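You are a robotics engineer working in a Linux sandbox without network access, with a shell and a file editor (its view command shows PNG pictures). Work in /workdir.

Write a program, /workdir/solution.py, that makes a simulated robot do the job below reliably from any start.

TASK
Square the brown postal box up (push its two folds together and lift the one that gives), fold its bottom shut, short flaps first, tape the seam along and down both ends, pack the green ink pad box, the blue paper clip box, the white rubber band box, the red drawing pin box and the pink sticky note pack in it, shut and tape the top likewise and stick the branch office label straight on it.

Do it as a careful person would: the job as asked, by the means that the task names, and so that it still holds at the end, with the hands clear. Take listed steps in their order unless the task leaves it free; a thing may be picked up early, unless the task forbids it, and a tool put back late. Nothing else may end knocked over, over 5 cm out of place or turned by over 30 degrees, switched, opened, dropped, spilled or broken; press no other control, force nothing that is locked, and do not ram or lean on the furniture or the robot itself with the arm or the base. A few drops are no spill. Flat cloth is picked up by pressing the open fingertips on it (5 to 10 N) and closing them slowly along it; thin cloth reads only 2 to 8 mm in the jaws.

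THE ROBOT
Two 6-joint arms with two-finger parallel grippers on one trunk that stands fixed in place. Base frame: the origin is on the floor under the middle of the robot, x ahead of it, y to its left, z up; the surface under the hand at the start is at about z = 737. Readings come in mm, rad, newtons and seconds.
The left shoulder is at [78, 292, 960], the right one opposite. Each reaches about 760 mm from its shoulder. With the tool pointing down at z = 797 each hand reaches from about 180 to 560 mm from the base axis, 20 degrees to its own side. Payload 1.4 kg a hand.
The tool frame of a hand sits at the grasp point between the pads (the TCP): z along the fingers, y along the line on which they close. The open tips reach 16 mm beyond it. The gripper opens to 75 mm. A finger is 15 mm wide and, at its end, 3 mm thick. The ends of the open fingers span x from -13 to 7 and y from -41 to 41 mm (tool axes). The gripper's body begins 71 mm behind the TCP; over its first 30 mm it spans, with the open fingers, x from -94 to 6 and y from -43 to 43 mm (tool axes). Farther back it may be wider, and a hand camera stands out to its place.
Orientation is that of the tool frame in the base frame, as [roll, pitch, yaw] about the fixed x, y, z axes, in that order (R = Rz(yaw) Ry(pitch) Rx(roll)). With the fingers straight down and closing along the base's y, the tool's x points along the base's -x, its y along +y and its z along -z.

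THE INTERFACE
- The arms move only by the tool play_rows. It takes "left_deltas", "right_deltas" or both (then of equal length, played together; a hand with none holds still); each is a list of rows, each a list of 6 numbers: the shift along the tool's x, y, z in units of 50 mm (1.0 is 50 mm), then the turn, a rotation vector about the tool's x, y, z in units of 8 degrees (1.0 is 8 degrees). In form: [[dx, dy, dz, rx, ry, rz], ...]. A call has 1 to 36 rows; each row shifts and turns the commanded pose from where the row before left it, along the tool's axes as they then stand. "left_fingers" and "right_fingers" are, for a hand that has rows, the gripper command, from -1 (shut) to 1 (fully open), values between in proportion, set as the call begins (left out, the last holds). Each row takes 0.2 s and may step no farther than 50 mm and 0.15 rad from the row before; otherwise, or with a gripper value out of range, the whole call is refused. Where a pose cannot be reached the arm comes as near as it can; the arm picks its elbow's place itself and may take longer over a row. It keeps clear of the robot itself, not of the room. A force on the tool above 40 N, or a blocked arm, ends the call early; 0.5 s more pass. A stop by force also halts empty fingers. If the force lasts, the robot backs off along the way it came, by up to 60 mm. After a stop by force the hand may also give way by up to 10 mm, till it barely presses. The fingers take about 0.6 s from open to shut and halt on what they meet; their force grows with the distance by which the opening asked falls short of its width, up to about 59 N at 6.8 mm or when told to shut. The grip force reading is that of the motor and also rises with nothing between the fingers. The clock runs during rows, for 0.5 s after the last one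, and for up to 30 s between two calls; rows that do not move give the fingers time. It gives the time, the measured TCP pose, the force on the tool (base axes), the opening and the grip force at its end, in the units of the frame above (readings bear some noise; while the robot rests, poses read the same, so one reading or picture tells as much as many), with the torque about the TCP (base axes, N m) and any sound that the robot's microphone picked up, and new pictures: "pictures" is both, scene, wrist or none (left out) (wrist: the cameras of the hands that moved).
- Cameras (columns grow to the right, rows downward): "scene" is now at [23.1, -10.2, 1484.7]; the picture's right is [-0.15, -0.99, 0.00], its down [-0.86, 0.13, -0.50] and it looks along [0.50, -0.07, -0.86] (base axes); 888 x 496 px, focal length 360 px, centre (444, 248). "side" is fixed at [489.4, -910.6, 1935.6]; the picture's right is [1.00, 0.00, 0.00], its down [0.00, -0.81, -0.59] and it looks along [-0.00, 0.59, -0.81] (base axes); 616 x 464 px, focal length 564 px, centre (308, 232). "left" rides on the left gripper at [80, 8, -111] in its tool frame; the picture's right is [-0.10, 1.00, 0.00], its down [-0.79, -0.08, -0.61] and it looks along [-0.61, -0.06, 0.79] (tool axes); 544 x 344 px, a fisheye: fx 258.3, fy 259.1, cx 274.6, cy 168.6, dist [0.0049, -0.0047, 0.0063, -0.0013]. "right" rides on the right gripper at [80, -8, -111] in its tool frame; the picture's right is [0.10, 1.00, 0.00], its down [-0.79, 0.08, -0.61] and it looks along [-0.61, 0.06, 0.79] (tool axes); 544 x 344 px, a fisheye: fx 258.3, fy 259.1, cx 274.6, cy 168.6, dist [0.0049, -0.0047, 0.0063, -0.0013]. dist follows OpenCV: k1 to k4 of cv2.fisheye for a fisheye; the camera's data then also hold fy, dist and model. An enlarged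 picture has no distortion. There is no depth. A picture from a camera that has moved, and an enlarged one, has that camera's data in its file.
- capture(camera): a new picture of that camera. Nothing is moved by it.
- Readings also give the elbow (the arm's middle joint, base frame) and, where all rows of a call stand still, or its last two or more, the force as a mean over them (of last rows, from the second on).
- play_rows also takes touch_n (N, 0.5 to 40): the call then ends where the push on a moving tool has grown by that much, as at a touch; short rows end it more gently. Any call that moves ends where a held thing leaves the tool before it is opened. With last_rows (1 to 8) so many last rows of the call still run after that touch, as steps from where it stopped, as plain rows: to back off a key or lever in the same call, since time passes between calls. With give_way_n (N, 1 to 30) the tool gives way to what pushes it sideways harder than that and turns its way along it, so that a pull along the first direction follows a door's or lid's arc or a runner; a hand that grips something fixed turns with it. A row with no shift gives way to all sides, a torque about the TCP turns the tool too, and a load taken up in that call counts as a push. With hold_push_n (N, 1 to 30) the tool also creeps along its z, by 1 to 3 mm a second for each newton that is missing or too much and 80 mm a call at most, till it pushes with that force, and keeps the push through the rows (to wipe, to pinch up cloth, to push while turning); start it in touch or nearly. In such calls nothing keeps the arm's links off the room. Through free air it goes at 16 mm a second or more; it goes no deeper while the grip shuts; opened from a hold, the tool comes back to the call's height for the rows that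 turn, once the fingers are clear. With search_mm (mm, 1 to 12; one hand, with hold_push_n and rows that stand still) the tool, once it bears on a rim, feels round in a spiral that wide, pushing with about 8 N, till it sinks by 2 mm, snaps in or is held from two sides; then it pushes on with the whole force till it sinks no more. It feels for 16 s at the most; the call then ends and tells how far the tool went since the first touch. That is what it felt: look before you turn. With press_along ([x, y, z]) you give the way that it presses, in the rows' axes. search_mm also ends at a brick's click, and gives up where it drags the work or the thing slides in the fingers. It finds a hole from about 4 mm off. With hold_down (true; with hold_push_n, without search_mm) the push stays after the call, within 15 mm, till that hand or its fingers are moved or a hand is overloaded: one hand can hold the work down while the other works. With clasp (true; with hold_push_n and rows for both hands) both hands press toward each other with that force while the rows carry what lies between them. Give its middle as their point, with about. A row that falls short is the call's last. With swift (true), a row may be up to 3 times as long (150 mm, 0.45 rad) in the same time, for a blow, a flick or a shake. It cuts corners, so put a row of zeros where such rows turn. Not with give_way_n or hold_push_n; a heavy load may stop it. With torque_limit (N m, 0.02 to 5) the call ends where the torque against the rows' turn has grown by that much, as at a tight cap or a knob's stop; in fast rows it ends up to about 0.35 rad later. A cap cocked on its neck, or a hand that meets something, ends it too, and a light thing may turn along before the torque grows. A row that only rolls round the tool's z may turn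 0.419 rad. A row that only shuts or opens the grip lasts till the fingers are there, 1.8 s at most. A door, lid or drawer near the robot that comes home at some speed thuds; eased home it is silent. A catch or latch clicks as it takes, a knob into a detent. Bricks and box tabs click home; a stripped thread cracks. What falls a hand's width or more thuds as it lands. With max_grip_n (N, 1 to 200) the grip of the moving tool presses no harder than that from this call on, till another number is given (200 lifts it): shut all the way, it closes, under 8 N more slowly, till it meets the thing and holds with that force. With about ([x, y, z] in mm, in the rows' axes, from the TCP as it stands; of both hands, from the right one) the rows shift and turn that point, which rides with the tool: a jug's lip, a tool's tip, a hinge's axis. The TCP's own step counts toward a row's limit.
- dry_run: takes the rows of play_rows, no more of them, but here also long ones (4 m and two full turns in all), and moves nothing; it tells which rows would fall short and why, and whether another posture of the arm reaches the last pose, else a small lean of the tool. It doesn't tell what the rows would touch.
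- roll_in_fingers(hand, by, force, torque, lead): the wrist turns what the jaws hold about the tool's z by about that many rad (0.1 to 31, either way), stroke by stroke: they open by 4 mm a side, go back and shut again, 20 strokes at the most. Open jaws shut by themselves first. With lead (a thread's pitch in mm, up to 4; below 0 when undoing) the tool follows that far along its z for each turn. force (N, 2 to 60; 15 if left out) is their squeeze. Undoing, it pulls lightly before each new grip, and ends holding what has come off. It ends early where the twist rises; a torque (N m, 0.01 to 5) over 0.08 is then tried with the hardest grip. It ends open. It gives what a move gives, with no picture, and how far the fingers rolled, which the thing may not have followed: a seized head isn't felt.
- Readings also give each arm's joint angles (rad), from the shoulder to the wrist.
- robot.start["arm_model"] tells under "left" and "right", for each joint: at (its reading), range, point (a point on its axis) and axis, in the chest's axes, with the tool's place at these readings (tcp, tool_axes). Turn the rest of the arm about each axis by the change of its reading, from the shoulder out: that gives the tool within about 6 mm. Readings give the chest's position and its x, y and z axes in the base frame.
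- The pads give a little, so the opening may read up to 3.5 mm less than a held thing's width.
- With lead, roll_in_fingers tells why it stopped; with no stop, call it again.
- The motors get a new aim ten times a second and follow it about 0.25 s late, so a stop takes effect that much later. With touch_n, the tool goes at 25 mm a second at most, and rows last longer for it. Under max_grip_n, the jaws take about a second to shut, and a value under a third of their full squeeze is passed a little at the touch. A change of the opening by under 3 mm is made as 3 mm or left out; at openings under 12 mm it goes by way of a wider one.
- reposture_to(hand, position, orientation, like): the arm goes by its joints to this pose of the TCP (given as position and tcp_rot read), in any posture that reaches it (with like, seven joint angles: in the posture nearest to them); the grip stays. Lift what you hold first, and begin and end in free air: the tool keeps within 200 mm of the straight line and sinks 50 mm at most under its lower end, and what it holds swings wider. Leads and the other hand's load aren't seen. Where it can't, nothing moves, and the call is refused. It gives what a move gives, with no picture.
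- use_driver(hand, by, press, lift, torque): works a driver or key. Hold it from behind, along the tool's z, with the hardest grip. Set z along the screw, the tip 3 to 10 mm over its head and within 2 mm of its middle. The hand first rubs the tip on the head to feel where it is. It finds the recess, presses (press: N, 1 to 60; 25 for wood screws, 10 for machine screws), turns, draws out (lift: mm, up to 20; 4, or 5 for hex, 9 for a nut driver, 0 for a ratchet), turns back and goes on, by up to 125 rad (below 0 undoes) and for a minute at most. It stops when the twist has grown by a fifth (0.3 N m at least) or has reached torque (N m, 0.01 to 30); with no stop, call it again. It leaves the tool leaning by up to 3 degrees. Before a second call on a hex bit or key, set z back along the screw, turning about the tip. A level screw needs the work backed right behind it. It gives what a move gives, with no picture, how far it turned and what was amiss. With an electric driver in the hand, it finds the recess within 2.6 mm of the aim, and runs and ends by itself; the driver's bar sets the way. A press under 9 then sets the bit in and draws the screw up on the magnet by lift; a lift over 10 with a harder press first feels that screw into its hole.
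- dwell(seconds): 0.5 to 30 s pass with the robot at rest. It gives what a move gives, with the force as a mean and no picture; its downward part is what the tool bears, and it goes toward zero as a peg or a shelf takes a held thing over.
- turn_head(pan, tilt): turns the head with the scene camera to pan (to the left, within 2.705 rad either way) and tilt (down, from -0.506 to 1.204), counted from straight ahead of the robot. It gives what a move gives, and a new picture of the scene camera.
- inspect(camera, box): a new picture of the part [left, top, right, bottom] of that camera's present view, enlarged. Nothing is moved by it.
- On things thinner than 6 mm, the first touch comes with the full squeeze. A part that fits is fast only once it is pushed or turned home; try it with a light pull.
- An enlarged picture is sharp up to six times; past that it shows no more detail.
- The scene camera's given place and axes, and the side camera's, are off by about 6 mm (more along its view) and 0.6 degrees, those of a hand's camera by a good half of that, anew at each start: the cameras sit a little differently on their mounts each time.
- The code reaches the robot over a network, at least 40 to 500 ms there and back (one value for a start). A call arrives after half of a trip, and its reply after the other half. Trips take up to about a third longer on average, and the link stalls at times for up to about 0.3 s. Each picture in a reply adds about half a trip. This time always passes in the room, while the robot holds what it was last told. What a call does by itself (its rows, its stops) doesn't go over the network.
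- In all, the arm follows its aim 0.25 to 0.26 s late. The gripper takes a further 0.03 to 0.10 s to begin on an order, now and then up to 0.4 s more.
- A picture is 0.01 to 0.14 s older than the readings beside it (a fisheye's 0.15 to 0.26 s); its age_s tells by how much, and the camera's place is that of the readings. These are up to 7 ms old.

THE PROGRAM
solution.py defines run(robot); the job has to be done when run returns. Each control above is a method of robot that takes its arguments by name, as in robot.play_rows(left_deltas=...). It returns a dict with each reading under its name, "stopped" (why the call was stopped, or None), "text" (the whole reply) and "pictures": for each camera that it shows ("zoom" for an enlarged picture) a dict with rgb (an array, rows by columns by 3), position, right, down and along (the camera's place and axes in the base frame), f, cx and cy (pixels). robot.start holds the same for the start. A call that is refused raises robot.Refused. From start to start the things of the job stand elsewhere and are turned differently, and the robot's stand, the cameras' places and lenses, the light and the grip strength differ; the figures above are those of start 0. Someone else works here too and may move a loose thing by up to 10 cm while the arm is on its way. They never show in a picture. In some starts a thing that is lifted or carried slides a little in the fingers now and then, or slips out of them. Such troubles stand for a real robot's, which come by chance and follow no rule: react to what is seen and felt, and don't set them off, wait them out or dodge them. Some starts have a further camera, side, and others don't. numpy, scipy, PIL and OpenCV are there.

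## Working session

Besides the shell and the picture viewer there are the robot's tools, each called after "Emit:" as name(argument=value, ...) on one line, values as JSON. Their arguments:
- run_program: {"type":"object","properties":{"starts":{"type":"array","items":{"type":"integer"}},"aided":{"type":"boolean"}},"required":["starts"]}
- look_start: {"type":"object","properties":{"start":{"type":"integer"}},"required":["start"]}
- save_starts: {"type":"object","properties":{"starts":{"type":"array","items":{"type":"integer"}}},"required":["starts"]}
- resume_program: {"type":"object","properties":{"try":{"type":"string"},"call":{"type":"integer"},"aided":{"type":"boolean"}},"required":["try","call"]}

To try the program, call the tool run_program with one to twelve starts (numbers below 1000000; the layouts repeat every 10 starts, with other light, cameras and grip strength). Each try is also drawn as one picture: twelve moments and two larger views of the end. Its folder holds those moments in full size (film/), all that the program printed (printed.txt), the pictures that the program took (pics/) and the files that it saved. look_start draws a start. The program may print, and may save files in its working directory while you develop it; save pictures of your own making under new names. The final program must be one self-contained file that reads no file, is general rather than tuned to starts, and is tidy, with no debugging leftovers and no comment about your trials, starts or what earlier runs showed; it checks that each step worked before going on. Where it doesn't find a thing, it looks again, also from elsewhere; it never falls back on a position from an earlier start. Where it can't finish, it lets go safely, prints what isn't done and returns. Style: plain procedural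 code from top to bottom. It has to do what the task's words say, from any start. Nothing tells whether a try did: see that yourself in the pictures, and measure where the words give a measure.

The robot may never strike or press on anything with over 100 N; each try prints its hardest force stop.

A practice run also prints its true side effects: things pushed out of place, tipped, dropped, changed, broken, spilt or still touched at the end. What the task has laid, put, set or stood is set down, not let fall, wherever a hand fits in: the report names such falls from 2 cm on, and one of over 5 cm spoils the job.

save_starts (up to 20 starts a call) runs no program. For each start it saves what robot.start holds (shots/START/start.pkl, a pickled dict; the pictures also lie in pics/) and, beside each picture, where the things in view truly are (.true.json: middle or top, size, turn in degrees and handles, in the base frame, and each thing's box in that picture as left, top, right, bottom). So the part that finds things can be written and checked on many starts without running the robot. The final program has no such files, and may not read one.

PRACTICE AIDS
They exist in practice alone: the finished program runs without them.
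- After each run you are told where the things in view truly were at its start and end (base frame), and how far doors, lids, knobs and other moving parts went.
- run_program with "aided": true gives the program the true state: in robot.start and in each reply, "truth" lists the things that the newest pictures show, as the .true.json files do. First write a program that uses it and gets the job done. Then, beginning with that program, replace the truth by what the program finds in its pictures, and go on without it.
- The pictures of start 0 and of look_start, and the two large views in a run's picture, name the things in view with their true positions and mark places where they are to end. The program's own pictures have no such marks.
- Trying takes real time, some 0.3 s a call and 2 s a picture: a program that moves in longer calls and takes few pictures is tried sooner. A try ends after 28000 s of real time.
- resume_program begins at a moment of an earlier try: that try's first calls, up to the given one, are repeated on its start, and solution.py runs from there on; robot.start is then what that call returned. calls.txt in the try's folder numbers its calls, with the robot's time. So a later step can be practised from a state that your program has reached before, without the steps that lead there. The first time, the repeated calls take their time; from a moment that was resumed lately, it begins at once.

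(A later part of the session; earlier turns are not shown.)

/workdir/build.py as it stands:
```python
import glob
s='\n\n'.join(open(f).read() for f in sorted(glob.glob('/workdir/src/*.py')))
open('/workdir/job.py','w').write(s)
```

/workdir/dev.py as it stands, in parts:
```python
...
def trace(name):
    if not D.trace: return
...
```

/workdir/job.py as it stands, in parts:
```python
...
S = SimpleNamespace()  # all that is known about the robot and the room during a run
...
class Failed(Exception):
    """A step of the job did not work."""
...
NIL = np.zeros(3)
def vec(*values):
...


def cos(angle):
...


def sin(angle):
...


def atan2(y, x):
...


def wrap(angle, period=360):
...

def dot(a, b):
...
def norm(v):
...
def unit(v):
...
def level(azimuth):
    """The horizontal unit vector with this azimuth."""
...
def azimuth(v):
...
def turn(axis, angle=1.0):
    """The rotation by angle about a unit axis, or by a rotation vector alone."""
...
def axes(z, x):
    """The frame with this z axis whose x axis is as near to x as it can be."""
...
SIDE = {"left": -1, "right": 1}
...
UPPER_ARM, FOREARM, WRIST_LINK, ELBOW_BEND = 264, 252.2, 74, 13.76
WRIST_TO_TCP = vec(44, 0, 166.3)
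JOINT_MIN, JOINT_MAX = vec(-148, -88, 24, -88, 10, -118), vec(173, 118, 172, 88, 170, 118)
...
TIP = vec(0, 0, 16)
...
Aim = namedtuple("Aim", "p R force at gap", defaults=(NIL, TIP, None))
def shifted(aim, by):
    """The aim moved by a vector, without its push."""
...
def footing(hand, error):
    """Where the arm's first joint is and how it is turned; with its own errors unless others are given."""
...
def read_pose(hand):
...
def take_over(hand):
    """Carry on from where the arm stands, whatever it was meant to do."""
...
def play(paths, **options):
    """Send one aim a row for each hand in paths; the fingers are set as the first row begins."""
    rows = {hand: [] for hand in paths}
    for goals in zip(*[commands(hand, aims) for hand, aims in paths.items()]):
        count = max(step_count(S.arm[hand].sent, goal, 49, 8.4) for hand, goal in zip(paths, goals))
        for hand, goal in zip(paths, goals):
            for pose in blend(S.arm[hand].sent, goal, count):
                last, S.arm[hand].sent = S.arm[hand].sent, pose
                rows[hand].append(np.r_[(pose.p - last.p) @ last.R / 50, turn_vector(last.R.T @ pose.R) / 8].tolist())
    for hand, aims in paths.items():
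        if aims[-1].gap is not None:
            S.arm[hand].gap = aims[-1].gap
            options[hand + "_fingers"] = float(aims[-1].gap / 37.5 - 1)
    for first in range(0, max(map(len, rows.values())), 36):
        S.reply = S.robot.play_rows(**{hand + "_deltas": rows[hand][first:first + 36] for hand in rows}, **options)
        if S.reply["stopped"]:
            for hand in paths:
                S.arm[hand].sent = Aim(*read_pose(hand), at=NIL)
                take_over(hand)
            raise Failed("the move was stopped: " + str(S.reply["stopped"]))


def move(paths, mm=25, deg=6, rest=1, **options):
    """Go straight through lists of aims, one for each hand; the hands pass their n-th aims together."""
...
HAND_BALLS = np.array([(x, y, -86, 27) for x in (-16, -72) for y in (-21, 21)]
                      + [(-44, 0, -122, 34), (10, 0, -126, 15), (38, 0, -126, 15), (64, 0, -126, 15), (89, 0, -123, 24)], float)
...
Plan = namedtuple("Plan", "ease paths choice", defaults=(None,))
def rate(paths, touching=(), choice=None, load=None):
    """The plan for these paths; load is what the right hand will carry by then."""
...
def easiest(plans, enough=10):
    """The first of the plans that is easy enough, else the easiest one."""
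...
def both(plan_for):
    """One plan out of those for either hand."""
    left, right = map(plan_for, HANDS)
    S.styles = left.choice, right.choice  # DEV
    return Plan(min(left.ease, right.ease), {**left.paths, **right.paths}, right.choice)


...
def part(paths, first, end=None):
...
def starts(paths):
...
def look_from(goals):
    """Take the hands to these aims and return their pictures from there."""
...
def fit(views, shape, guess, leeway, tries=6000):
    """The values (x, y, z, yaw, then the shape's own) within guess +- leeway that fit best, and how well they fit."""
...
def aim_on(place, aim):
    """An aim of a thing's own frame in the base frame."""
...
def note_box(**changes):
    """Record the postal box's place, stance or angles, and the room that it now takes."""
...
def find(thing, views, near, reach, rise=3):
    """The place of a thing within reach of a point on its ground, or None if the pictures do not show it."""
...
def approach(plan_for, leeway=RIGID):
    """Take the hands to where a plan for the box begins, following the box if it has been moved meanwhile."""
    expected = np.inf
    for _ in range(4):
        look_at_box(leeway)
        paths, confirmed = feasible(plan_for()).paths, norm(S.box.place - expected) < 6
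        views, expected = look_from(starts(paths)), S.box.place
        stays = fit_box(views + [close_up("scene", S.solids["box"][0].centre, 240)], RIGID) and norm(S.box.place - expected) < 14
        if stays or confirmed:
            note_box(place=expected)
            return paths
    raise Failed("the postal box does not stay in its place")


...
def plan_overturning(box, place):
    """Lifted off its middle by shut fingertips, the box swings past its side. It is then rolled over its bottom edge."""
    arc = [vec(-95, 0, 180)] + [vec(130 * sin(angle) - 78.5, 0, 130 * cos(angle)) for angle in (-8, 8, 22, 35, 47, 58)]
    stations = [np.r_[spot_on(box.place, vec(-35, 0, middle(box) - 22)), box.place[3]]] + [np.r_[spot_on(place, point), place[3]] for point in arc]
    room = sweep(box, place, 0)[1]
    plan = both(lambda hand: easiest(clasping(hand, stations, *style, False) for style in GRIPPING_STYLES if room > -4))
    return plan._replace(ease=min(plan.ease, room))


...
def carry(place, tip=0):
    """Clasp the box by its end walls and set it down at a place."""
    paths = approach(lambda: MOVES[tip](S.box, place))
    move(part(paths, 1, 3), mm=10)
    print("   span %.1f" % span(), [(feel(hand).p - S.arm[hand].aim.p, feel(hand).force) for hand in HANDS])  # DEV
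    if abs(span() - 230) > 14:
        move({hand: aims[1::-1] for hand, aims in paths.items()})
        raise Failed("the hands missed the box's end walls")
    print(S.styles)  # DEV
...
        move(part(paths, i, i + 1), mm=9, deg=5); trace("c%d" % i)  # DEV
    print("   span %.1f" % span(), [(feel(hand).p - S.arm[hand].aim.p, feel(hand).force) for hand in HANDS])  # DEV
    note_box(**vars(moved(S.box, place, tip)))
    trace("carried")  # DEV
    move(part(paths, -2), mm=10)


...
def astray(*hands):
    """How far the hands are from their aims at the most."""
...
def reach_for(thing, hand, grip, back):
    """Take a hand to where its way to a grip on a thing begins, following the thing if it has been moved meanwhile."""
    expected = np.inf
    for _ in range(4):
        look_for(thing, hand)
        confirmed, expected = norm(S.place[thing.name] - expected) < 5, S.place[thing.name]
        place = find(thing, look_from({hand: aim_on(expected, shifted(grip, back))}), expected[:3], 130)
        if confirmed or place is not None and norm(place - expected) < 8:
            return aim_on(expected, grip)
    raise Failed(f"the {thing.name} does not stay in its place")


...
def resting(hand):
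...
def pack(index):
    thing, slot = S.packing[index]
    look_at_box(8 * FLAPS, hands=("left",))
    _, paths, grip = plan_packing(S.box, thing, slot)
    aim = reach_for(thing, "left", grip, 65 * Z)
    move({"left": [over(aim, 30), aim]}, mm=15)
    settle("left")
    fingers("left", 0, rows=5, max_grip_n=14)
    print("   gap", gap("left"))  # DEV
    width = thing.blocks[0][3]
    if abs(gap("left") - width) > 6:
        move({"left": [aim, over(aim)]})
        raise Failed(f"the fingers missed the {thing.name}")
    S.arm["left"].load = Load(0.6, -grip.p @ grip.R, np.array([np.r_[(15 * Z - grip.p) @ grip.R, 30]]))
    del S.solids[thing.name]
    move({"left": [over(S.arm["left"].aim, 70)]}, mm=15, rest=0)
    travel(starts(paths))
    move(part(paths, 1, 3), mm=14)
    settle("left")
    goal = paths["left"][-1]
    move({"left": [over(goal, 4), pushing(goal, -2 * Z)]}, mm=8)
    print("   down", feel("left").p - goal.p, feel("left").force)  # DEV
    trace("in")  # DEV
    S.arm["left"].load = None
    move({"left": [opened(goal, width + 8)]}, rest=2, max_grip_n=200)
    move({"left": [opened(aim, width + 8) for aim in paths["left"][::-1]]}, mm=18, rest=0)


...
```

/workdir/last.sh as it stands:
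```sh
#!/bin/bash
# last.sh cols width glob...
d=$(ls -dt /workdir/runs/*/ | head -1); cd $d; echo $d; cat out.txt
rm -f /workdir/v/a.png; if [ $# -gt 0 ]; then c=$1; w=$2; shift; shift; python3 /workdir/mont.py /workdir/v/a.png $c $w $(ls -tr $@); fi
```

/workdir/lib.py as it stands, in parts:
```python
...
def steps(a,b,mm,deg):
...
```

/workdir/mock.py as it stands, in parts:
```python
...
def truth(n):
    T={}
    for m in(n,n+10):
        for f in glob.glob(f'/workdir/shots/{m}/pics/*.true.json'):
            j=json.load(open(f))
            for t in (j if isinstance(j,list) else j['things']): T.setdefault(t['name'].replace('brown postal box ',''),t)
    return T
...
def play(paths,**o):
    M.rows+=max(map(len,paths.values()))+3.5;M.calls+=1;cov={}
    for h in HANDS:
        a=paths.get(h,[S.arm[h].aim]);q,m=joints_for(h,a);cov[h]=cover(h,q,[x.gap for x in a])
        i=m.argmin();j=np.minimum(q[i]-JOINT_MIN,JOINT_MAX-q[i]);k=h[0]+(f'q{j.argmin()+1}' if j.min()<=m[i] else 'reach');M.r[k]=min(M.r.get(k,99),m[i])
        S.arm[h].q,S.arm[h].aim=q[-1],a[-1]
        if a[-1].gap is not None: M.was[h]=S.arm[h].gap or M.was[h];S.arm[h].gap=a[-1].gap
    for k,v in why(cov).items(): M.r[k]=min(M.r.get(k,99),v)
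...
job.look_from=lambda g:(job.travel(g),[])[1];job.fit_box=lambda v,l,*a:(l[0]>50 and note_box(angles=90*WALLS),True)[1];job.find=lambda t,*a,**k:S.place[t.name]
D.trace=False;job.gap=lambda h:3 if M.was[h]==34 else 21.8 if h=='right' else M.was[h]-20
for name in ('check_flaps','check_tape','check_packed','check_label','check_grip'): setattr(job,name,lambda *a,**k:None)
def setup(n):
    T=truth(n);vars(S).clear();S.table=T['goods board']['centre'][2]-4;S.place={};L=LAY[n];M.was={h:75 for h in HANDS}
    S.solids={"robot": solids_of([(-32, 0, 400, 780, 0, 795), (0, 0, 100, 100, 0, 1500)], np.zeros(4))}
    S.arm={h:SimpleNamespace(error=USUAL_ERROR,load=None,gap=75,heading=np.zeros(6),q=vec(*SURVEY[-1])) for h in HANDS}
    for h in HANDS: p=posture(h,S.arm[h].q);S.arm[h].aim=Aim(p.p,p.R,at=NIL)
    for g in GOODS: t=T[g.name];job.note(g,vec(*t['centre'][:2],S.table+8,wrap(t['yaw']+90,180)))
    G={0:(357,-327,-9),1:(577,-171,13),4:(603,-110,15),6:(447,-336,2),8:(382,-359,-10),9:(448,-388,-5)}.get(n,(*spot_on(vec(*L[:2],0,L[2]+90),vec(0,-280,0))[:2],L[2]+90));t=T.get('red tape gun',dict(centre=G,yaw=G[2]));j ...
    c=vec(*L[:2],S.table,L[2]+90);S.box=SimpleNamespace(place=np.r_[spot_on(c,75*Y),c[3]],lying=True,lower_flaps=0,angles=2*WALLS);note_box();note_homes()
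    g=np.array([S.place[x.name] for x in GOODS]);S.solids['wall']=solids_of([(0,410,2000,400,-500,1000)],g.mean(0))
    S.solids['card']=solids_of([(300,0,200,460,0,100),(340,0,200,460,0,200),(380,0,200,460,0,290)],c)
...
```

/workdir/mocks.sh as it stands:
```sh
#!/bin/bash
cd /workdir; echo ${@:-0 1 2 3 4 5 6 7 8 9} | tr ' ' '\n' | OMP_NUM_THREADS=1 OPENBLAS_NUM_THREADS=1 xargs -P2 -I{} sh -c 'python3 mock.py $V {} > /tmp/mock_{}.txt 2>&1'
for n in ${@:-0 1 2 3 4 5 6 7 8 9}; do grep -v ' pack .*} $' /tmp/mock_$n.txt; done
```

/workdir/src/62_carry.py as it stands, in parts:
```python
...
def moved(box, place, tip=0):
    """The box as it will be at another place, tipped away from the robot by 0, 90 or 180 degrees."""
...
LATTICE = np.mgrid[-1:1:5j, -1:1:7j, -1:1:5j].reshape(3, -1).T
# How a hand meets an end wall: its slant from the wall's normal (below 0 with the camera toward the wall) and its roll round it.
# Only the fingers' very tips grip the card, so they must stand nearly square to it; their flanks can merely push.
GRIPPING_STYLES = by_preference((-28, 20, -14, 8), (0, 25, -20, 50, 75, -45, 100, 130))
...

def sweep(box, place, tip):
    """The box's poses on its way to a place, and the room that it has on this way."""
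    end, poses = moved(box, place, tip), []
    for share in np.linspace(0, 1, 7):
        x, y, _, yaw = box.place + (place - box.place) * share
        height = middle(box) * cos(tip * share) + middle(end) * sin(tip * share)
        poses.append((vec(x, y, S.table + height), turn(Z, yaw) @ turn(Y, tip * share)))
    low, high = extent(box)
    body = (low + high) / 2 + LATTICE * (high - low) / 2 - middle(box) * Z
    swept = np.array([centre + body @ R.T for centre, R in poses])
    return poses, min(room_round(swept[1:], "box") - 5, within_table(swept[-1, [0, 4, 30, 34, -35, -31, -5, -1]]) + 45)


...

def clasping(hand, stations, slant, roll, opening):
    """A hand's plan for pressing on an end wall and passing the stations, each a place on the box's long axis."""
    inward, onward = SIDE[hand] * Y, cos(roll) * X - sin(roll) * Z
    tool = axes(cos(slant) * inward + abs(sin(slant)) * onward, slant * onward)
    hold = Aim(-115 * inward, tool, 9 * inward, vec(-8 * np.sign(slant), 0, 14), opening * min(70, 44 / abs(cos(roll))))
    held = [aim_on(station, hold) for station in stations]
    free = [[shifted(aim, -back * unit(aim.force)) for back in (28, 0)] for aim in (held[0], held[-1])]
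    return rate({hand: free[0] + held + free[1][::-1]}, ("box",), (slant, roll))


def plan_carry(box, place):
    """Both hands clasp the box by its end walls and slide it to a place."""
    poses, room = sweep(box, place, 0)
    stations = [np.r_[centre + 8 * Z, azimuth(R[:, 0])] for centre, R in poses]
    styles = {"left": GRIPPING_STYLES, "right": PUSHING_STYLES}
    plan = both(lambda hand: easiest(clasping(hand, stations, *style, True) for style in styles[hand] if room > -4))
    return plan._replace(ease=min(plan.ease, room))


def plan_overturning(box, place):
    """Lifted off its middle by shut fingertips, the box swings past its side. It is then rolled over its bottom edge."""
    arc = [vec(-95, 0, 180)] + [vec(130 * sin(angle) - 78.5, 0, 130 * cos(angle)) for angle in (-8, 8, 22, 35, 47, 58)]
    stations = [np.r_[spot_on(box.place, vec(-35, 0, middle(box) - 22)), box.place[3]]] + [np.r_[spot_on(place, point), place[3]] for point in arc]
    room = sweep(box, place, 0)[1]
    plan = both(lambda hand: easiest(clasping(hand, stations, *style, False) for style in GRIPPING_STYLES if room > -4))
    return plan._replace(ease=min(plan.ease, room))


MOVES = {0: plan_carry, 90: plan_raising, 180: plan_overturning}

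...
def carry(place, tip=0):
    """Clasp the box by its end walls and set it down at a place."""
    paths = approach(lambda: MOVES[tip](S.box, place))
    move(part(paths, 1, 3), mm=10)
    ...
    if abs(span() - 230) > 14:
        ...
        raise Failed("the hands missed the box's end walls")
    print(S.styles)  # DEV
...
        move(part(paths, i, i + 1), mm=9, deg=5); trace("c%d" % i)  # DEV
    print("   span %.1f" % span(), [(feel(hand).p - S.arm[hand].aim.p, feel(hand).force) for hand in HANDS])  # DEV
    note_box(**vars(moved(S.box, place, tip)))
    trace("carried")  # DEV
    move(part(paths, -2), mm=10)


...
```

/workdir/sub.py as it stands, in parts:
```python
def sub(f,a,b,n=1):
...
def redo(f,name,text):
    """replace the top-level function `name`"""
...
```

```bash
cd /workdir
python3 - <<'E'
from sub import *
redo('10','joints_for','''
def joints_at(hand, tcp, R, error=None):
    """Inverse kinematics: the joint angles for poses of the tool, and how far each is within the arm's range."""
    side, (foot, tilt) = SIDE[hand], footing(hand, error)
    knuckle = (tcp - R @ WRIST_TO_TCP - foot) @ tilt
    heading = azimuth(knuckle)
    out, across = level(heading), level(heading + 90)
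    x, z = R[..., 0] @ tilt, R[..., 2] @ tilt
    link = unit(z - across * dot(z, across)[..., None])
    span = knuckle - WRIST_LINK * link - 20 * out
    bend = np.degrees(np.arccos(np.clip((dot(span, span) - UPPER_ARM**2 - FOREARM**2) / (2 * UPPER_ARM * FOREARM), -1, 1)))
    q2 = 90 - atan2(span[..., 2], dot(span, out)) - atan2(FOREARM * sin(bend), UPPER_ARM + FOREARM * cos(bend))
    q3 = bend + ELBOW_BEND
    q4 = wrap(90 - q2 - q3 - atan2(link[..., 2], dot(link, out)))
    hinge = np.cross(across, link)
    swing = atan2(-dot(z, across), dot(z, link))
    roll = atan2(dot(np.cross(hinge, x), z), dot(hinge, x))
    q = np.stack([side * heading, q2, q3, q4, 90 + side * swing, side * roll], -1)
    return q, np.minimum(np.minimum(q - JOINT_MIN, JOINT_MAX - q).min(-1), (512 - norm(span)) / 2)


def joints_for(hand, aims, error=None):
    return joints_at(hand, np.array([aim.p - aim.R @ aim.at for aim in aims]), np.array([aim.R for aim in aims]), error)
''')
sub('20','''        if S.reply["stopped"]:
            for hand in paths:
                S.arm[hand].sent = Aim(*read_pose(hand), at=NIL)
                take_over(hand)
            raise Failed("the move was stopped: " + str(S.reply["stopped"]))''','''        stopped = S.reply["stopped"]
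        lost = [hand for hand in paths if stopped or hand + " hand out of reach" in S.reply["text"]]
        for hand in lost:
            S.arm[hand].sent = Aim(*read_pose(hand), at=NIL)
            if not stopped:  # only a stop resets the commanded pose by itself
                S.reply = S.robot.reposture_to(hand=hand, position=S.reply[hand + "_position"], orientation=S.reply[hand + "_tcp_rot"])
            take_over(hand)
        if lost:
            raise Failed(f"a move fell short ({stopped or 'out of reach'})")''')
s=open('src/62_carry.py').read();i=s.index('# How a hand meets');j=s.index('\n\n\ndef sweep');open('src/62_carry.py','w').write(s[:i-1]+s[j:])
redo('62','clasping','''
def clasp_tools(hand, slants, height):
    """The ways in which a hand can set its fingertips on an end wall that is so high above them."""
    inward, rolls = SIDE[hand] * Y, np.arange(-45, 151, 15)
    tools = np.array([axes(cos(slant) * inward + sin(slant) * (cos(roll) * X - sin(roll) * Z), inward) for slant in slants for roll in rolls])
    tools = (tools[:, None] @ turn(Z, np.arange(0, 360, 30)[:, None])).reshape(-1, 3, 3)
    balls, radii = (HAND_BALLS[:, :3] - TIP) @ tools.transpose(0, 2, 1), HAND_BALLS[:, 3]
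    return tools[((balls @ inward + radii < 0) | (balls @ Z - radii > height)).all(1)]


# Only the fingers' very tips grip the card, so one hand has to stand nearly square to its wall; the other merely pushes.
CLASP_TOOLS = {(hand, grips, swinging): clasp_tools(hand, (8, 17) if grips else (25, 35, 45, 55, 65, 75), 999 if swinging else 85)
               for hand in HANDS for grips in (False, True) for swinging in (False, True)}


def plan_clasp(stations, room, swinging):
    """Both hands squeeze the box between their shut fingertips and pass the stations, each a place midway between them."""
    stations = np.array(stations[:1] * 2 + stations + stations[-1:] * 2)
    turns, free = turn(Z, stations[:, 3:]), np.pad(np.zeros(len(stations) - 4), 2, "linear_ramp", end_values=2)

    def plan_for(hand, grips):
        inwards, tools, best = turns @ (SIDE[hand] * Y), CLASP_TOOLS[hand, grips, swinging], Plan(-np.inf, {})
        points = stations[:, :3] - inwards * np.where(free > 1, 143, 115)[:, None]
        corners = vec(0, 0, 15) + vec(8, 3, 0) * np.tanh(8 * SIDE[hand] * tools[:, 1])
        R = turns @ tools[:, None]
        margins = joints_at(hand, points - dot(R, corners[:, None, None]), R)[1].min(1)
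        for i in np.argsort(-margins):
            if min(margins[i], room, 12) <= max(best.ease, -5):
                break
            aims = [Aim(p, tool, 10 * inward * (not loose), corners[i], 0) for p, tool, inward, loose in zip(points, R[i], inwards, free)]
            best = easiest((best, rate({hand: aims}, ("box",))), np.inf)
        return best
    plan = easiest(both(lambda hand: plan_for(hand, hand == gripper)) for gripper in HANDS)
    return plan._replace(ease=min(plan.ease, room))
''')
redo('62','plan_carry','''
def plan_sliding(box, place):
    """The box lags as it is turned, so the hands go a little further."""
    poses, room = sweep(box, place + vec(0, 0, 0, np.clip(place[3] - box.place[3], -3, 3)), 0)
    return plan_clasp([np.r_[centre + 8 * Z, azimuth(R[:, 0])] for centre, R in poses], room, False)
''')
sub('62','''    room = sweep(box, place, 0)[1]
    plan = both(lambda hand: easiest(clasping(hand, stations, *style, False) for style in GRIPPING_STYLES if room > -4))
    return plan._replace(ease=min(plan.ease, room))
''','''    return plan_clasp(stations, sweep(box, place, 0)[1], True)
''')
sub('62','0: plan_carry','0: plan_sliding')
sub('62','    print(S.styles)  # DEV\n','    print([(p[2].R.T @ unit(p[2].force) * 100).round() for p in paths.values()])  # DEV\n')
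sub('30','    S.styles = left.choice, right.choice  # DEV\n','')
sub('62','''    note_box(**vars(moved(S.box, place, tip)))
    trace("carried")  # DEV
    move(part(paths, -2), mm=10)
''','''    held = abs(span() - 230) < 14
    note_box(**vars(moved(S.box, place, tip)))
    trace("carried")  # DEV
    move(part(paths, -2), mm=10)
    if not held:
        raise Failed("the box slipped from between the hands")
''')
sub('60','look_from(starts(paths)), S.box','look_from({hand: paths[hand][0] if hand in paths else resting(hand) for hand in HANDS}), S.box')
sub('70','''        place = find(thing, look_from({hand: aim_on(expected, shifted(grip, back))}), expected[:3], 130)
        if confirmed or place is not None and norm(place - expected) < 8:''','''        views = look_from({hand: aim_on(expected, shifted(grip, back))})
        place, quality = fit(views, lambda _: np.array([thing.faces]), expected, vec(20, 20, 3, 10), 600)
        print("   stays", place - expected, "q %.2f" % quality)  # DEV
        if confirmed or quality > 0.25 and norm(place - expected) < 7:''')
E
python3 build.py; cat > exp.py <<'E'
from dev import *
def setup(steps):
    return steps[:12]
E
python3 - <<'E'
s=open('/workdir/mock.py').read()
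s=s.replace("for m in(n,n+10):","for m in(n,n+10,n+20,n+30):")
open('/workdir/mock.py','w').write(s)
E
ls shots; grep -l "goods board" shots/*3/pics/*.json; time ./mocks.sh 0 2 4 5 6 7 8 9
```

```text
0
1
10
11
12
13
14
15
16
17
18
19
2
3
4
5
6
7
8
9
L 0 [417. -60. 736.  -9.]
  1 square_up [ -2 -15   0] 0s {'arms': -25, 'r:tape g': -5} 
  6 turn_for_taping [-56 -32   1] 3s  FAILED the arms have no room or reach @place_for ease -6
  sim 156s calls 58 cpu 8s
L 2 [469. 143. 748.  14.]
  1 square_up [  4 -15   0] 0s {'arms': -4, 'l:pink s': 2, 'r:tape g': -7} 
  5 fold_flaps [-73 -18   3] 2s {'lq5': 1, 'lq6': -8} 
  6 turn_for_taping [-73 -18   3] 4s  FAILED the arms have no room or reach @place_for ease -8
  sim 153s calls 58 cpu 8s
L 4 [556. 168. 730.  10.]
  1 square_up [  3 -15   0] 0s {'rreach': 3} 
  2 stand_up [  3 -15   0] 2s  FAILED the arms have no room or reach @place_for ease -10
  sim 35s calls 13 cpu 2s
L 5 [402.  53. 732.   7.]
  1 square_up [  2 -15   0] 0s {'arms': -23, 'r:tape g': -7} 
  4 crease_short_flap [-74  -9 -11] 0s {'l:box': 1} 
  5 fold_flaps [-74  -9 -11] 5s {'lq6': -31, 'lq5': -3} 
  6 turn_for_taping [-74  -9 -11] 5s  FAILED the arms have no room or reach @place_for ease -12
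  sim 155s calls 58 cpu 14s
L 6 [457. -46. 742.   3.]
  1 square_up [ 0 -7  0] 0s {'r:tape g': 0} 
  3 crease_short_flap [-2 40  3] 0s {'r:box': 1} 
Traceback (most recent call last):
  File "/workdir/mock.py", line 52, in <module>
    with contextlib.redirect_stdout(io.StringIO()) as o: fn(*a)
                                                         ~~^^^^
  File "/workdir/job.py", line 1743, in turn_gun_aside
    turn_gun(gun_rest())
    ~~~~~~~~^^^^^^^^^^^^
  File "/workdir/job.py", line 1597, in turn_gun
    take_gun(PLAIN_GRIP)
    ~~~~~~~~^^^^^^^^^^^^
  File "/workdir/job.py", line 1574, in take_gun
    aim = reach_for(GUN, "right", grip, 70 * Z)
  File "/workdir/job.py", line 1566, in reach_for
    place, quality = fit(views, lambda _: np.array([thing.faces]), expected, vec(20, 20, 3, 10), 600)
                     ~~~^^^^^^^^^^^^^^^^^^^^^^^^^^^^^^^^^^^^^^^^^^^^^^^^^^^^^^^^^^^^^^^^^^^^^^^^^^^^^
  File "/workdir/job.py", line 786, in fit
    pool = pool[np.argsort(-edge_support(views, maps[0], shape, guess, 4)(pool)[0])]
                                                ~~~~^^^
IndexError: list index out of range
L 7 [441. -59. 731. -15.]
  1 square_up [ -4 -14   0] 0s {'arms': -28, 'r:tape g': 0} 
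  5 fold_flaps [-72  19   7] 4s {'lq5': 3} 
Traceback (most recent call last):
  File "/workdir/mock.py", line 52, in <module>
    with contextlib.redirect_stdout(io.StringIO()) as o: fn(*a)
                                                         ~~^^^^
  File "/workdir/job.py", line 1743, in turn_gun_aside
    turn_gun(gun_rest())
    ~~~~~~~~^^^^^^^^^^^^
  File "/workdir/job.py", line 1597, in turn_gun
    take_gun(PLAIN_GRIP)
    ~~~~~~~~^^^^^^^^^^^^
  File "/workdir/job.py", line 1574, in take_gun
    aim = reach_for(GUN, "right", grip, 70 * Z)
  File "/workdir/job.py", line 1566, in reach_for
    place, quality = fit(views, lambda _: np.array([thing.faces]), expected, vec(20, 20, 3, 10), 600)
                     ~~~^^^^^^^^^^^^^^^^^^^^^^^^^^^^^^^^^^^^^^^^^^^^^^^^^^^^^^^^^^^^^^^^^^^^^^^^^^^^^
  File "/workdir/job.py", line 786, in fit
    pool = pool[np.argsort(-edge_support(views, maps[0], shape, guess, 4)(pool)[0])]
                                                ~~~~^^^
IndexError: list index out of range
L 8 [458. -89. 734. -21.]
  1 square_up [ -5 -14   0] 0s {'l:white ': 0, 'r:tape g': 0} 
  3 crease_short_flap [-47  18  22] 0s {'r:box': 1} 
Traceback (most recent call last):
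  File "/workdir/mock.py", line 52, in <module>
    with contextlib.redirect_stdout(io.StringIO()) as o: fn(*a)
                                                         ~~^^^^
  File "/workdir/job.py", line 1743, in turn_gun_aside
    turn_gun(gun_rest())
    ~~~~~~~~^^^^^^^^^^^^
  File "/workdir/job.py", line 1597, in turn_gun
    take_gun(PLAIN_GRIP)
    ~~~~~~~~^^^^^^^^^^^^
  File "/workdir/job.py", line 1574, in take_gun
    aim = reach_for(GUN, "right", grip, 70 * Z)
  File "/workdir/job.py", line 1566, in reach_for
    place, quality = fit(views, lambda _: np.array([thing.faces]), expected, vec(20, 20, 3, 10), 600)
                     ~~~^^^^^^^^^^^^^^^^^^^^^^^^^^^^^^^^^^^^^^^^^^^^^^^^^^^^^^^^^^^^^^^^^^^^^^^^^^^^^
  File "/workdir/job.py", line 786, in fit
    pool = pool[np.argsort(-edge_support(views, maps[0], shape, guess, 4)(pool)[0])]
                                                ~~~~^^^
IndexError: list index out of range
L 9 [ 481. -118.  739.   -4.]
  1 square_up [ -1 -15   0] 0s {'arms': -4, 'r:tape g': -5} 
Traceback (most recent call last):
  File "/workdir/mock.py", line 52, in <module>
    with contextlib.redirect_stdout(io.StringIO()) as o: fn(*a)
                                                         ~~^^^^
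  File "/workdir/job.py", line 1743, in turn_gun_aside
    turn_gun(gun_rest())
    ~~~~~~~~^^^^^^^^^^^^
  File "/workdir/job.py", line 1597, in turn_gun
    take_gun(PLAIN_GRIP)
    ~~~~~~~~^^^^^^^^^^^^
  File "/workdir/job.py", line 1574, in take_gun
    aim = reach_for(GUN, "right", grip, 70 * Z)
  File "/workdir/job.py", line 1566, in reach_for
    place, quality = fit(views, lambda _: np.array([thing.faces]), expected, vec(20, 20, 3, 10), 600)
                     ~~~^^^^^^^^^^^^^^^^^^^^^^^^^^^^^^^^^^^^^^^^^^^^^^^^^^^^^^^^^^^^^^^^^^^^^^^^^^^^^
  File "/workdir/job.py", line 786, in fit
    pool = pool[np.argsort(-edge_support(views, maps[0], shape, guess, 4)(pool)[0])]
                                                ~~~~^^^
IndexError: list index out of range
real	0m48.752s
user	1m1.394s
sys	0m2.340s
```

Emit:
resume_program(try="056_start6", call=168, aided=true)

```text
start 6: the program ran to its end; ended at 462 s after 23 calls; force stops 0; side effects: none; picture: runs/063_start6/film.png
truly, at the start (base frame, mm): brown postal box middle [453.0, 29.0, 744.0], turned -87.0 degrees; green ink pad box middle [482.0, 236.0, 761.0], turned 87.0 degrees; brown postal box inside top [413.0, 27.0, 820.0], turned -87.0 degrees; blue paper clip box middle [592.0, 231.0, 763.0], turned 87.0 degrees; white rubber band box middle [418.0, 329.0, 765.0], turned 87.0 degrees; red drawing pin box middle [600.0, 320.0, 764.0], turned 87.0 degrees; pink sticky note pack middle [512.0, 324.0, 766.0], turned 87.0 degrees; branch office label middle [492.0, -503.0, 817.0], turned -90.0 degrees; brown postal box back bottom flap middle [377.0, -125.0, 753.0], turned to 0.0 degrees (shut 90.0, open 0.0); brown postal box right bottom flap middle [383.0, -160.0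, 746.0], turned to -0.0 degrees (shut 90.0, open 0.0); goods board middle [506.0, 280.0, 746.0], turned 87.0 degrees; brown postal box front bottom flap middle [369.0, 25.0, 744.0], turned to 0.0 degrees (shut 90.0, open 0.0); brown postal box left bottom flap middle [371.0, 60.0, 750.0], turned to 0.0 degrees (shut 90.0, open 0.0); brown postal box back wall middle [461.0, -120.0, 753.0], turned to 178.0 degrees (shut 90.0, open 0.0); brown postal box right wall middle [463.0, -156.0, 746.0], turned to 2.0 degrees (shut 90.0, open 0.0); brown postal box left wall middle [451.0, 64.0, 750.0], turned to 2.0 degrees (shut 90.0, open 0.0)
truly, at the end (base frame, mm): brown postal box middle [371.0, -9.0, 863.0], turned -82.0 degrees; green ink pad box middle [482.0, 236.0, 761.0], turned 87.0 degrees; brown postal box inside top [447.0, 1.0, 903.0], turned -82.0 degrees; blue paper clip box middle [592.0, 231.0, 763.0], turned 87.0 degrees; white rubber band box middle [418.0, 329.0, 765.0], turned 87.0 degrees; red drawing pin box middle [600.0, 320.0, 764.0], turned 87.0 degrees; pink sticky note pack middle [512.0, 324.0, 766.0], turned 87.0 degrees; branch office label middle [492.0, -503.0, 817.0], turned -90.0 degrees; brown postal box front bottom flap middle [409.0, -4.0, 909.0], turned to 90.2 degrees (shut 90.0, open 0.0); brown postal box left bottom flap middle [438.0, 74.0, 905.0], turned to 89.9 degrees (shut 90.0, open 0.0); brown postal box right bottom flap middle [457.0, -72.0, 905.0], turned to 89.9 degrees (shut 90.0, open 0.0); brown postal box left wall middle [432.0, 112.0, 863.0], turned to 90.0 degrees (shut 90.0, open 0.0); brown postal box back bottom flap middle [486.0, 7.0, 909.0], turned to 90.2 degrees (shut 90.0, open 0.0); brown postal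 box right wall middle [463.0, -110.0, 863.0], turned to 90.0 degrees (shut 90.0, open 0.0); brown postal box front top flap middle [370.0, -10.0, 779.0], turned to -1.4 degrees (shut 90.0, open 0.0); brown postal box left top flap middle [432.0, 111.0, 783.0], turned to 1.5 degrees (shut 90.0, open 0.0)
truly, parts that move: brown postal box back bottom flap turns from 90 (shut) to 0 (open) degrees: 0 at the start, 0 to 90.3 on the way, 90.2 at the end; brown postal box right bottom flap turns from 90 (shut) to 0 (open) degrees: -0 at the start, -0 to 90 on the way, 89.9 at the end; brown postal box front bottom flap turns from 90 (shut) to 0 (open) degrees: 0 at the start, 0 to 90.3 on the way, 90.2 at the end; brown postal box left bottom flap turns from 90 (shut) to 0 (open) degrees: 0 at the start, 0 to 90 on the way, 89.9 at the end; brown postal box back wall turns from 90 (shut) to 0 (open) degrees: 178 at the start, 89.9 to 178 on the way, 89.9 at the end; brown postal box right wall turns from 90 (shut) to 0 (open) degrees: 2 at the start, 2 to 90.1 on the way, 90 at the end; brown postal box left wall turns from 90 (shut) to 0 (open) degrees: 2 at the start, 2 to 90.1 on the way, 90 at the end; brown postal box left top flap turns from 90 (shut) to 0 (open) degrees: 0 at the start, 0 to 1.5 on the way, 1.5 at the end
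```

```bash
cd /workdir && ./last.sh 5 260 '[0-9]*.png' | cut -c1-150 | sed 's/ bb=.*|/|/'
```

```text
/workdir/runs/063_start6/
resumed /workdir/runs/056_start6/state_10_168_t416.6.pkl
== 10 laying it over call 168 t 416.6
   box [460 -46  -5  90  90  90  90  90] moved [8 0 1] q 0.23 170    true [2.1 0.1 2.5] yaw+0.1 w=90 bb=90 fb=90 lb=90 rb=90
   box [457 -49  -5  90  90  90  90  90] moved [-3 -3  0] q 0.28 172    true [4.9 3.5 2.5] yaw+0.5 w=90 bb=90 fb=90 lb=90 rb=90
   span 227.8 [(array([-1.1, -0.4, -1.2]), array([-0. , -9.8,  1.5])), (array([-4.2,  2.1,  0.3]), array([-0.1,  8.6,  0.9]))]
[array([  0., -82.,  57.]), array([-0., 29., 96.])]
175 c3 [-138.    18.3   79.4] yaw+11.0 w=90 fb=90 lb=90 rb=90 | l[ 5  0 -2]F[  1 -11   0] r[ 0  2 -1]F[-4  7  2]
177 c4 [-142.9   19.6   28.4] yaw+11.5 TILT2 w=90 fb=90 lb=89 rb=89 | l[-1  2 -3]F[  2 -11  -1] r[-3  3  4]F[-1  7  0]
179 c5 [-101.2   26.4   26.1] yaw+10.9 TILT5 w=90 fb=90 lb=89 rb=89 | l[ 5  0 -4]F[ 1 -9  2] r[1 2 1]F[-3  7  2]
181 c6 [-72.   32.3  17.6] yaw+10.9 TILT6 w=90 fb=90 lb=89 rb=89 | l[ 4  0 -3]F[ 0 -8  3] r[-1  2  1]F[-2  8  1]
183 c7 [-47.2  36.    6.9] yaw+11.1 TILT3 w=90 fb=90 lb=89 rb=89 | l[ 4 -2 -1]F[ 1 -8  2] r[0 1 1]F[-2  9  1]
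185 c8 [-30.6  39.5   2.2] yaw+11.3 w=90 fb=90 lb=89 rb=89 ft=-3 | l[ 1 -2  6]F[  1 -10  -1] r[-2  1 12]F[-1 10 -1]
187 c9 [-17.2  45.7   2.2] yaw+12.9 w=90 fb=90 lb=89 rb=89 ft=-5 | l[ 3  0 10]F[  2 -12  -3] r[ 1  3 31]F[-1 11 -4]
   span 227.3 [(array([ 2.9, -0.1, 10.1]), array([  2.2, -12.2,  -3. ])), (array([ 1.3,  3.4, 30.9]), array([-0.8, 10.9, -4. ]))]
188 carried [72.7  3.1 76.8] yaw+1.7 w=90 fb=90 lb=89 rb=89 ft=-5 | l[ 3  0 10]F[  2 -12  -3] r[ 1  3 31]F[-1 11 -4]
== 11 standing it upright call 189 t 457.2
   box [442  -1   7  90   3  -3   0  -2] moved [67  8  1] q 0.25 191    true [ 5.2  2.  76.7] yaw+0.6 w=90 bb=90 fb=90 lb=89 rb=89
== end call 190 t 462.2
heard [(143, 'rip, rip, rip'), (144, 'rip'), (149, 'rip, rip, rip, rip'), (150, 'snap')]
```

```bash
cd /workdir && ls runs/*/state_01* ; ls -d runs/*start[1-57-9]* runs/*start[0-9][0-9]* 2>/dev/null| tr '\n' ' '; python3 - <<'E'
from sub import *
sub('62','''def clasp_tools(hand, slants, height):
    """The ways in which a hand can set its fingertips on an end wall that is so high above them."""
    inward, rolls = SIDE[hand] * Y, np.arange(-45, 151, 15)''','''def clasp_tools(hand, grips, swinging):
    """The ways in which a hand can set its shut fingertips on an end wall.

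    They grip the card only if they stand nearly square to it, and let it swing only if they touch it with a corner.
    """
    inward, rolls = SIDE[hand] * Y, range(-45, 151, 15)
    slants = range(25, 76, 10) if not grips else (17,) if swinging else (8, 17)
    spins = vec(-35, -15, 15, 35, 145, 165, 195, 215) if grips and swinging else np.arange(0, 360, 30)''')
sub('62','np.arange(0, 360, 30)[:, None]','spins[:, None]')
sub('62','(balls @ Z - radii > height)','(balls @ Z - radii > 85) & (not swinging)')
s=open('src/62_carry.py').read();i=s.index("# Only the fingers'");j=s.index('\n\n\ndef plan_clasp');open('src/62_carry.py','w').write(s[:i]+'CLASP_TOOLS = {case: clasp_tools(*case) for case in itertools.product(HANDS, (False, True), (False, True))}'+s[j:])
sub('mock.py',"D.trace=False;","job.fit=lambda v,s,g,*a:(g,1);D.trace=False;")
sub('mocks.sh','grep -v \' pack .*} $\' /tmp/mock_$n.txt','grep -v \' pack .*} $\' /tmp/mock_$n.txt | grep -v \'^    \\|^  File\'')
E
python3 build.py; python3 -c "
from mock import *
print(list(truth(3)))"
```

```text
runs/000_s1/state_01_14_t45.7.pkl
runs/000_s4/state_01_14_t49.0.pkl
runs/000_s8/state_01_14_t45.7.pkl
runs/000_s9/state_01_14_t47.9.pkl
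runs/038_start1/state_01_14_t45.7.pkl
runs/038_start4/state_01_14_t49.0.pkl
runs/038_start8/state_01_14_t45.7.pkl
runs/038_start9/state_01_14_t47.9.pkl
runs/039_start0/state_01_14_t47.1.pkl
runs/039_start6/state_01_14_t45.2.pkl
runs/004_start16 runs/004_start16 runs/004_start3 runs/038_start1 runs/038_start4 runs/038_start8 runs/038_start9 ['green ink pad box', 'inside', 'blue paper clip box', 'white rubber band box', 'red drawing pin box', 'pink sticky note pack', 'branch office label', 'back bottom flap', 'right bottom flap', 'back wall', 'right wall', 'front bottom flap', 'left bottom flap', 'left wall', 'back top flap', 'right top flap', 'red tape gun']
```

Emit:
resume_program(try="056_start6", call=168, aided=true)

```text
start 6: the program ran to its end; ended at 461 s after 23 calls; force stops 0; side effects: none; picture: runs/064_start6/film.png
truly, at the start (base frame, mm): brown postal box middle [453.0, 29.0, 744.0], turned -87.0 degrees; green ink pad box middle [482.0, 236.0, 761.0], turned 87.0 degrees; brown postal box inside top [413.0, 27.0, 820.0], turned -87.0 degrees; blue paper clip box middle [592.0, 231.0, 763.0], turned 87.0 degrees; white rubber band box middle [418.0, 329.0, 765.0], turned 87.0 degrees; red drawing pin box middle [600.0, 320.0, 764.0], turned 87.0 degrees; pink sticky note pack middle [512.0, 324.0, 766.0], turned 87.0 degrees; branch office label middle [492.0, -503.0, 817.0], turned -90.0 degrees; brown postal box back bottom flap middle [377.0, -125.0, 753.0], turned to 0.0 degrees (shut 90.0, open 0.0); brown postal box right bottom flap middle [383.0, -160.0, 746.0], turned to -0.0 degrees (shut 90.0, open 0.0); goods board middle [506.0, 280.0, 746.0], turned 87.0 degrees; brown postal box front bottom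 flap middle [369.0, 25.0, 744.0], turned to 0.0 degrees (shut 90.0, open 0.0); brown postal box left bottom flap middle [371.0, 60.0, 750.0], turned to 0.0 degrees (shut 90.0, open 0.0); brown postal box back wall middle [461.0, -120.0, 753.0], turned to 178.0 degrees (shut 90.0, open 0.0); brown postal box right wall middle [463.0, -156.0, 746.0], turned to 2.0 degrees (shut 90.0, open 0.0); brown postal box left wall middle [451.0, 64.0, 750.0], turned to 2.0 degrees (shut 90.0, open 0.0)
truly, at the end (base frame, mm): brown postal box middle [480.0, 39.0, 789.0], turned -85.0 degrees; green ink pad box middle [482.0, 236.0, 761.0], turned 87.0 degrees; blue paper clip box middle [592.0, 231.0, 763.0], turned 87.0 degrees; white rubber band box middle [418.0, 329.0, 765.0], turned 87.0 degrees; red drawing pin box middle [600.0, 320.0, 764.0], turned 87.0 degrees; pink sticky note pack middle [512.0, 324.0, 766.0], turned 87.0 degrees; branch office label middle [492.0, -503.0, 817.0], turned -90.0 degrees; brown postal box back top flap middle [327.0, 26.0, 873.0], turned to 1.0 degrees (shut 90.0, open 0.0); brown postal box left top flap middle [394.0, 144.0, 869.0], turned to 0.0 degrees (shut 90.0, open 0.0); brown postal box right top flap middle [413.0, -79.0, 869.0], turned to -0.0 degrees (shut 90.0, open 0.0); brown postal box front top flap middle [480.0, 39.0, 873.0], turned to 0.1 degrees (shut 90.0, open 0.0); brown postal box back wall middle [327.0, 26.0, 789.0], turned to 90.0 degrees (shut 90.0, open 0.0); brown postal box left wall middle [394.0, 144.0, 789.0], turned to 90.0 degrees (shut 90.0, open 0.0); brown postal box right wall middle [413.0, -79.0, 789.0], turned to 90.0 degrees (shut 90.0, open 0.0); brown postal box right bottom flap middle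 [410.0, -41.0, 747.0], turned to 89.9 degrees (shut 90.0, open 0.0); brown postal box left bottom flap middle [397.0, 106.0, 747.0], turned to 89.9 degrees (shut 90.0, open 0.0)
truly, parts that move: brown postal box back bottom flap turns from 90 (shut) to 0 (open) degrees: 0 at the start, 0 to 90.3 on the way, 90.2 at the end; brown postal box right bottom flap turns from 90 (shut) to 0 (open) degrees: -0 at the start, -0 to 90 on the way, 89.9 at the end; brown postal box front bottom flap turns from 90 (shut) to 0 (open) degrees: 0 at the start, 0 to 90.3 on the way, 90.2 at the end; brown postal box left bottom flap turns from 90 (shut) to 0 (open) degrees: 0 at the start, 0 to 90 on the way, 89.9 at the end; brown postal box back wall turns from 90 (shut) to 0 (open) degrees: 178 at the start, 89.9 to 178 on the way, 90 at the end; brown postal box right wall turns from 90 (shut) to 0 (open) degrees: 2 at the start, 2 to 90.1 on the way, 90 at the end; brown postal box left wall turns from 90 (shut) to 0 (open) degrees: 2 at the start, 2 to 90.1 on the way, 90 at the end; brown postal box left top flap turns from 90 (shut) to 0 (open) degrees: 0 at the start, 0 to 0 on the way, 0 at the end
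```

```bash
cd /workdir && ./last.sh 5 260 '[0-9]*.png' | cut -c1-150 | sed 's/ [bf]b=.*|/|/'
```

```text
/workdir/runs/064_start6/
resumed /workdir/runs/056_start6/state_10_168_t416.6.pkl
== 10 laying it over call 168 t 416.6
   box [461 -45  -5  90  90  90  90  90] moved [8 0 1] q 0.22 170    true [ 1.8 -0.3  2.5] yaw+0.2 w=90 bb=90 fb=90 lb=90 rb=90
   box [459 -44  -5  90  90  90  90  90] moved [-2  1  0] q 0.30 172    true [ 4.  -1.1  2.5] yaw+0.3 w=90 bb=90 fb=90 lb=90 rb=90
   span 227.8 [(array([-1.7, -2.4, -4.9]), array([-0.7, -8.8,  0.8])), (array([-6.9,  0.4, -0.2]), array([ 1.6, 10. ,  0.3]))]
[array([-24., -17.,  96.]), array([-0., 82., 57.])]
175 c3 [-112.2   58.8   29.2] yaw+10.0 TILT42 w=90| l[ 1 -1 -3]F[ 0 -6  2] r[1 2 1]F[-1  9  0]
177 c4 [-156.1   55.   -29.9] yaw+10.8 TILT19 w=90| l[ 0  1 -4]F[  2 -10   1] r[-2  2  7]F[ 0 10  1]
179 c5 [-131.    59.9  -28.7] yaw+10.9 TILT36 w=90| l[ 3  0 -5]F[ 1 -8  2] r[0 4 1]F[-2  7  4]
181 c6 [-110.6   63.9  -32.8] yaw+10.8 TILT41 w=90| l[ 4  0 -3]F[ 2 -9  2] r[-2  3  0]F[-2  7  5]
183 c7 [-92.6  67.5 -41.5] yaw+10.6 TILT28 w=90| l[ 3 -1 -2]F[ 2 -9  2] r[-3  3  0]F[-1  7  3]
185 c8 [-79.2  69.9 -52.8] yaw+9.9 TILT16 w=90| l[ 0 -2 -2]F[ 1 -8  2] r[-6  2  0]F[-1  8  3]
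187 c9 [-66.9  72.4 -65.4] yaw+9.5 TILT4 w=90| l[ 5 -2 -2]F[ 1 -8  2] r[-6  2  0]F[-1  8  3]
   span 225.3 [(array([ 5. , -1.9, -1.7]), array([ 1.4, -7.8,  2. ])), (array([-6.3,  1.9,  0.3]), array([-0.8,  8.2,  2.9]))]
188 carried [2.8 0.9 9.1] yaw-1.9 TILT4 w=90| l[ 5 -2 -2]F[ 1 -8  2] r[-6  2  0]F[-1  8  3]
== 11 standing it upright call 189 t 455.4
   box [401  32   5  90   3   0   1   0] moved [ 3  0 -1] q 0.34 191    true [2.9 0.6 2.6] yaw+0.0 w=90 fb=90 rb=89
== end call 190 t 460.9
heard [(143, 'rip, rip, rip'), (144, 'rip'), (149, 'rip, rip, rip, rip'), (150, 'snap')]
```

```bash
cd /workdir && python3 - <<'E'
from sub import *
sub('mock.py',"T['goods board']['centre'][2]-4","T['green ink pad box']['centre'][2]-19")
sub('62','(-8, 8, 22, 35, 47, 58)','(-8, 8, 22, 35, 48, 60)')
sub('62','''    for i in range(3, len(paths["left"]) - 2):  # DEV
        move(part(paths, i, i + 1), mm=9, deg=5); trace("c%d" % i)  # DEV
''','''    move(part(paths, 3, 4), mm=9, deg=4, rest=4 if tip else 0)
    move(part(paths, 4, -2), mm=9, deg=4)
''')
sub('75','''    trace("in")  # DEV
''','''    trace("in")  # DEV
    if astray("left") > 15:
        raise Failed(f"the {thing.name} did not go into the box")
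''')
E
python3 build.py; cat > exp.py <<'E'
from dev import *
def setup(steps):
    return steps[:25]
E
```

```text
(no output)
```

Emit:
resume_program(try="064_start6", call=190, aided=true)

```text
start 6: the program ran to its end; ended at 525 s after 32 calls; force stops 0; side effects: post pins is still touched; picture: runs/065_start6/film.png
truly, at the start (base frame, mm): brown postal box middle [453.0, 29.0, 744.0], turned -87.0 degrees; green ink pad box middle [482.0, 236.0, 761.0], turned 87.0 degrees; brown postal box inside top [413.0, 27.0, 820.0], turned -87.0 degrees; blue paper clip box middle [592.0, 231.0, 763.0], turned 87.0 degrees; white rubber band box middle [418.0, 329.0, 765.0], turned 87.0 degrees; red drawing pin box middle [600.0, 320.0, 764.0], turned 87.0 degrees; pink sticky note pack middle [512.0, 324.0, 766.0], turned 87.0 degrees; branch office label middle [492.0, -503.0, 817.0], turned -90.0 degrees; brown postal box back bottom flap middle [377.0, -125.0, 753.0], turned to 0.0 degrees (shut 90.0, open 0.0); brown postal box right bottom flap middle [383.0, -160.0, 746.0], turned to -0.0 degrees (shut 90.0, open 0.0); goods board middle [506.0, 280.0, 746.0], turned 87.0 degrees; brown postal box front bottom flap middle [369.0, 25.0, 744.0], turned to 0.0 degrees (shut 90.0, open 0.0); brown postal box left bottom flap middle [371.0, 60.0, 750.0], turned to 0.0 degrees (shut 90.0, open 0.0); brown postal box back wall middle [461.0, -120.0, 753.0], turned to 178.0 degrees (shut 90.0, open 0.0); brown postal box right wall middle [463.0, -156.0, 746.0], turned to 2.0 degrees (shut 90.0, open 0.0); brown postal box left wall middle [451.0, 64.0, 750.0], turned to 2.0 degrees (shut 90.0, open 0.0)
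truly, at the end (base frame, mm): brown postal box middle [478.0, 33.0, 789.0], turned -85.0 degrees; green ink pad box middle [482.0, 236.0, 761.0], turned 87.0 degrees; blue paper clip box middle [592.0, 231.0, 763.0], turned 87.0 degrees; white rubber band box middle [418.0, 329.0, 765.0], turned 87.0 degrees; red drawing pin box middle [425.0, -39.0, 950.0], turned 5.0 degrees; pink sticky note pack middle [377.0, -43.0, 765.0], turned 8.0 degrees; branch office label middle [492.0, -503.0, 817.0], turned -90.0 degrees; brown postal box right top flap middle [412.0, -86.0, 869.0], turned to -1.5 degrees (shut 90.0, open 0.0); brown postal box front top flap middle [478.0, 33.0, 873.0], turned to 0.1 degrees (shut 90.0, open 0.0); brown postal box back top flap middle [326.0, 19.0, 873.0], turned to 1.0 degrees (shut 90.0, open 0.0); brown postal box right wall middle [412.0, -85.0, 789.0], turned to 90.0 degrees (shut 90.0, open 0.0); brown postal box left top flap middle [391.0, 138.0, 869.0], turned to 0.0 degrees (shut 90.0, open 0.0); brown postal box back wall middle [325.0, 19.0, 789.0], turned to 90.0 degrees (shut 90.0, open 0.0); brown postal box right bottom flap middle [408.0, -47.0, 747.0], turned to 89.9 degrees (shut 90.0, open 0.0); brown postal box front bottom flap middle [440.0, 29.0, 744.0], turned to 90.2 degrees (shut 90.0, open 0.0); brown postal box back bottom flap middle [363.0, 23.0, 744.0], turned to 90.2 degrees (shut 90.0, open 0.0)
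truly, parts that move: brown postal box back bottom flap turns from 90 (shut) to 0 (open) degrees: 0 at the start, 0 to 90.3 on the way, 90.2 at the end; brown postal box right bottom flap turns from 90 (shut) to 0 (open) degrees: -0 at the start, -0 to 90 on the way, 89.9 at the end; brown postal box front bottom flap turns from 90 (shut) to 0 (open) degrees: 0 at the start, 0 to 90.3 on the way, 90.2 at the end; brown postal box left bottom flap turns from 90 (shut) to 0 (open) degrees: 0 at the start, 0 to 90 on the way, 89.9 at the end; brown postal box back wall turns from 90 (shut) to 0 (open) degrees: 178 at the start, 89.9 to 178 on the way, 90 at the end; brown postal box right wall turns from 90 (shut) to 0 (open) degrees: 2 at the start, 2 to 90.1 on the way, 90 at the end; brown postal box left wall turns from 90 (shut) to 0 (open) degrees: 2 at the start, 2 to 90.1 on the way, 90 at the end; brown postal box left top flap turns from 90 (shut) to 0 (open) degrees: 0 at the start, 0 to 0 on the way, 0 at the end
```

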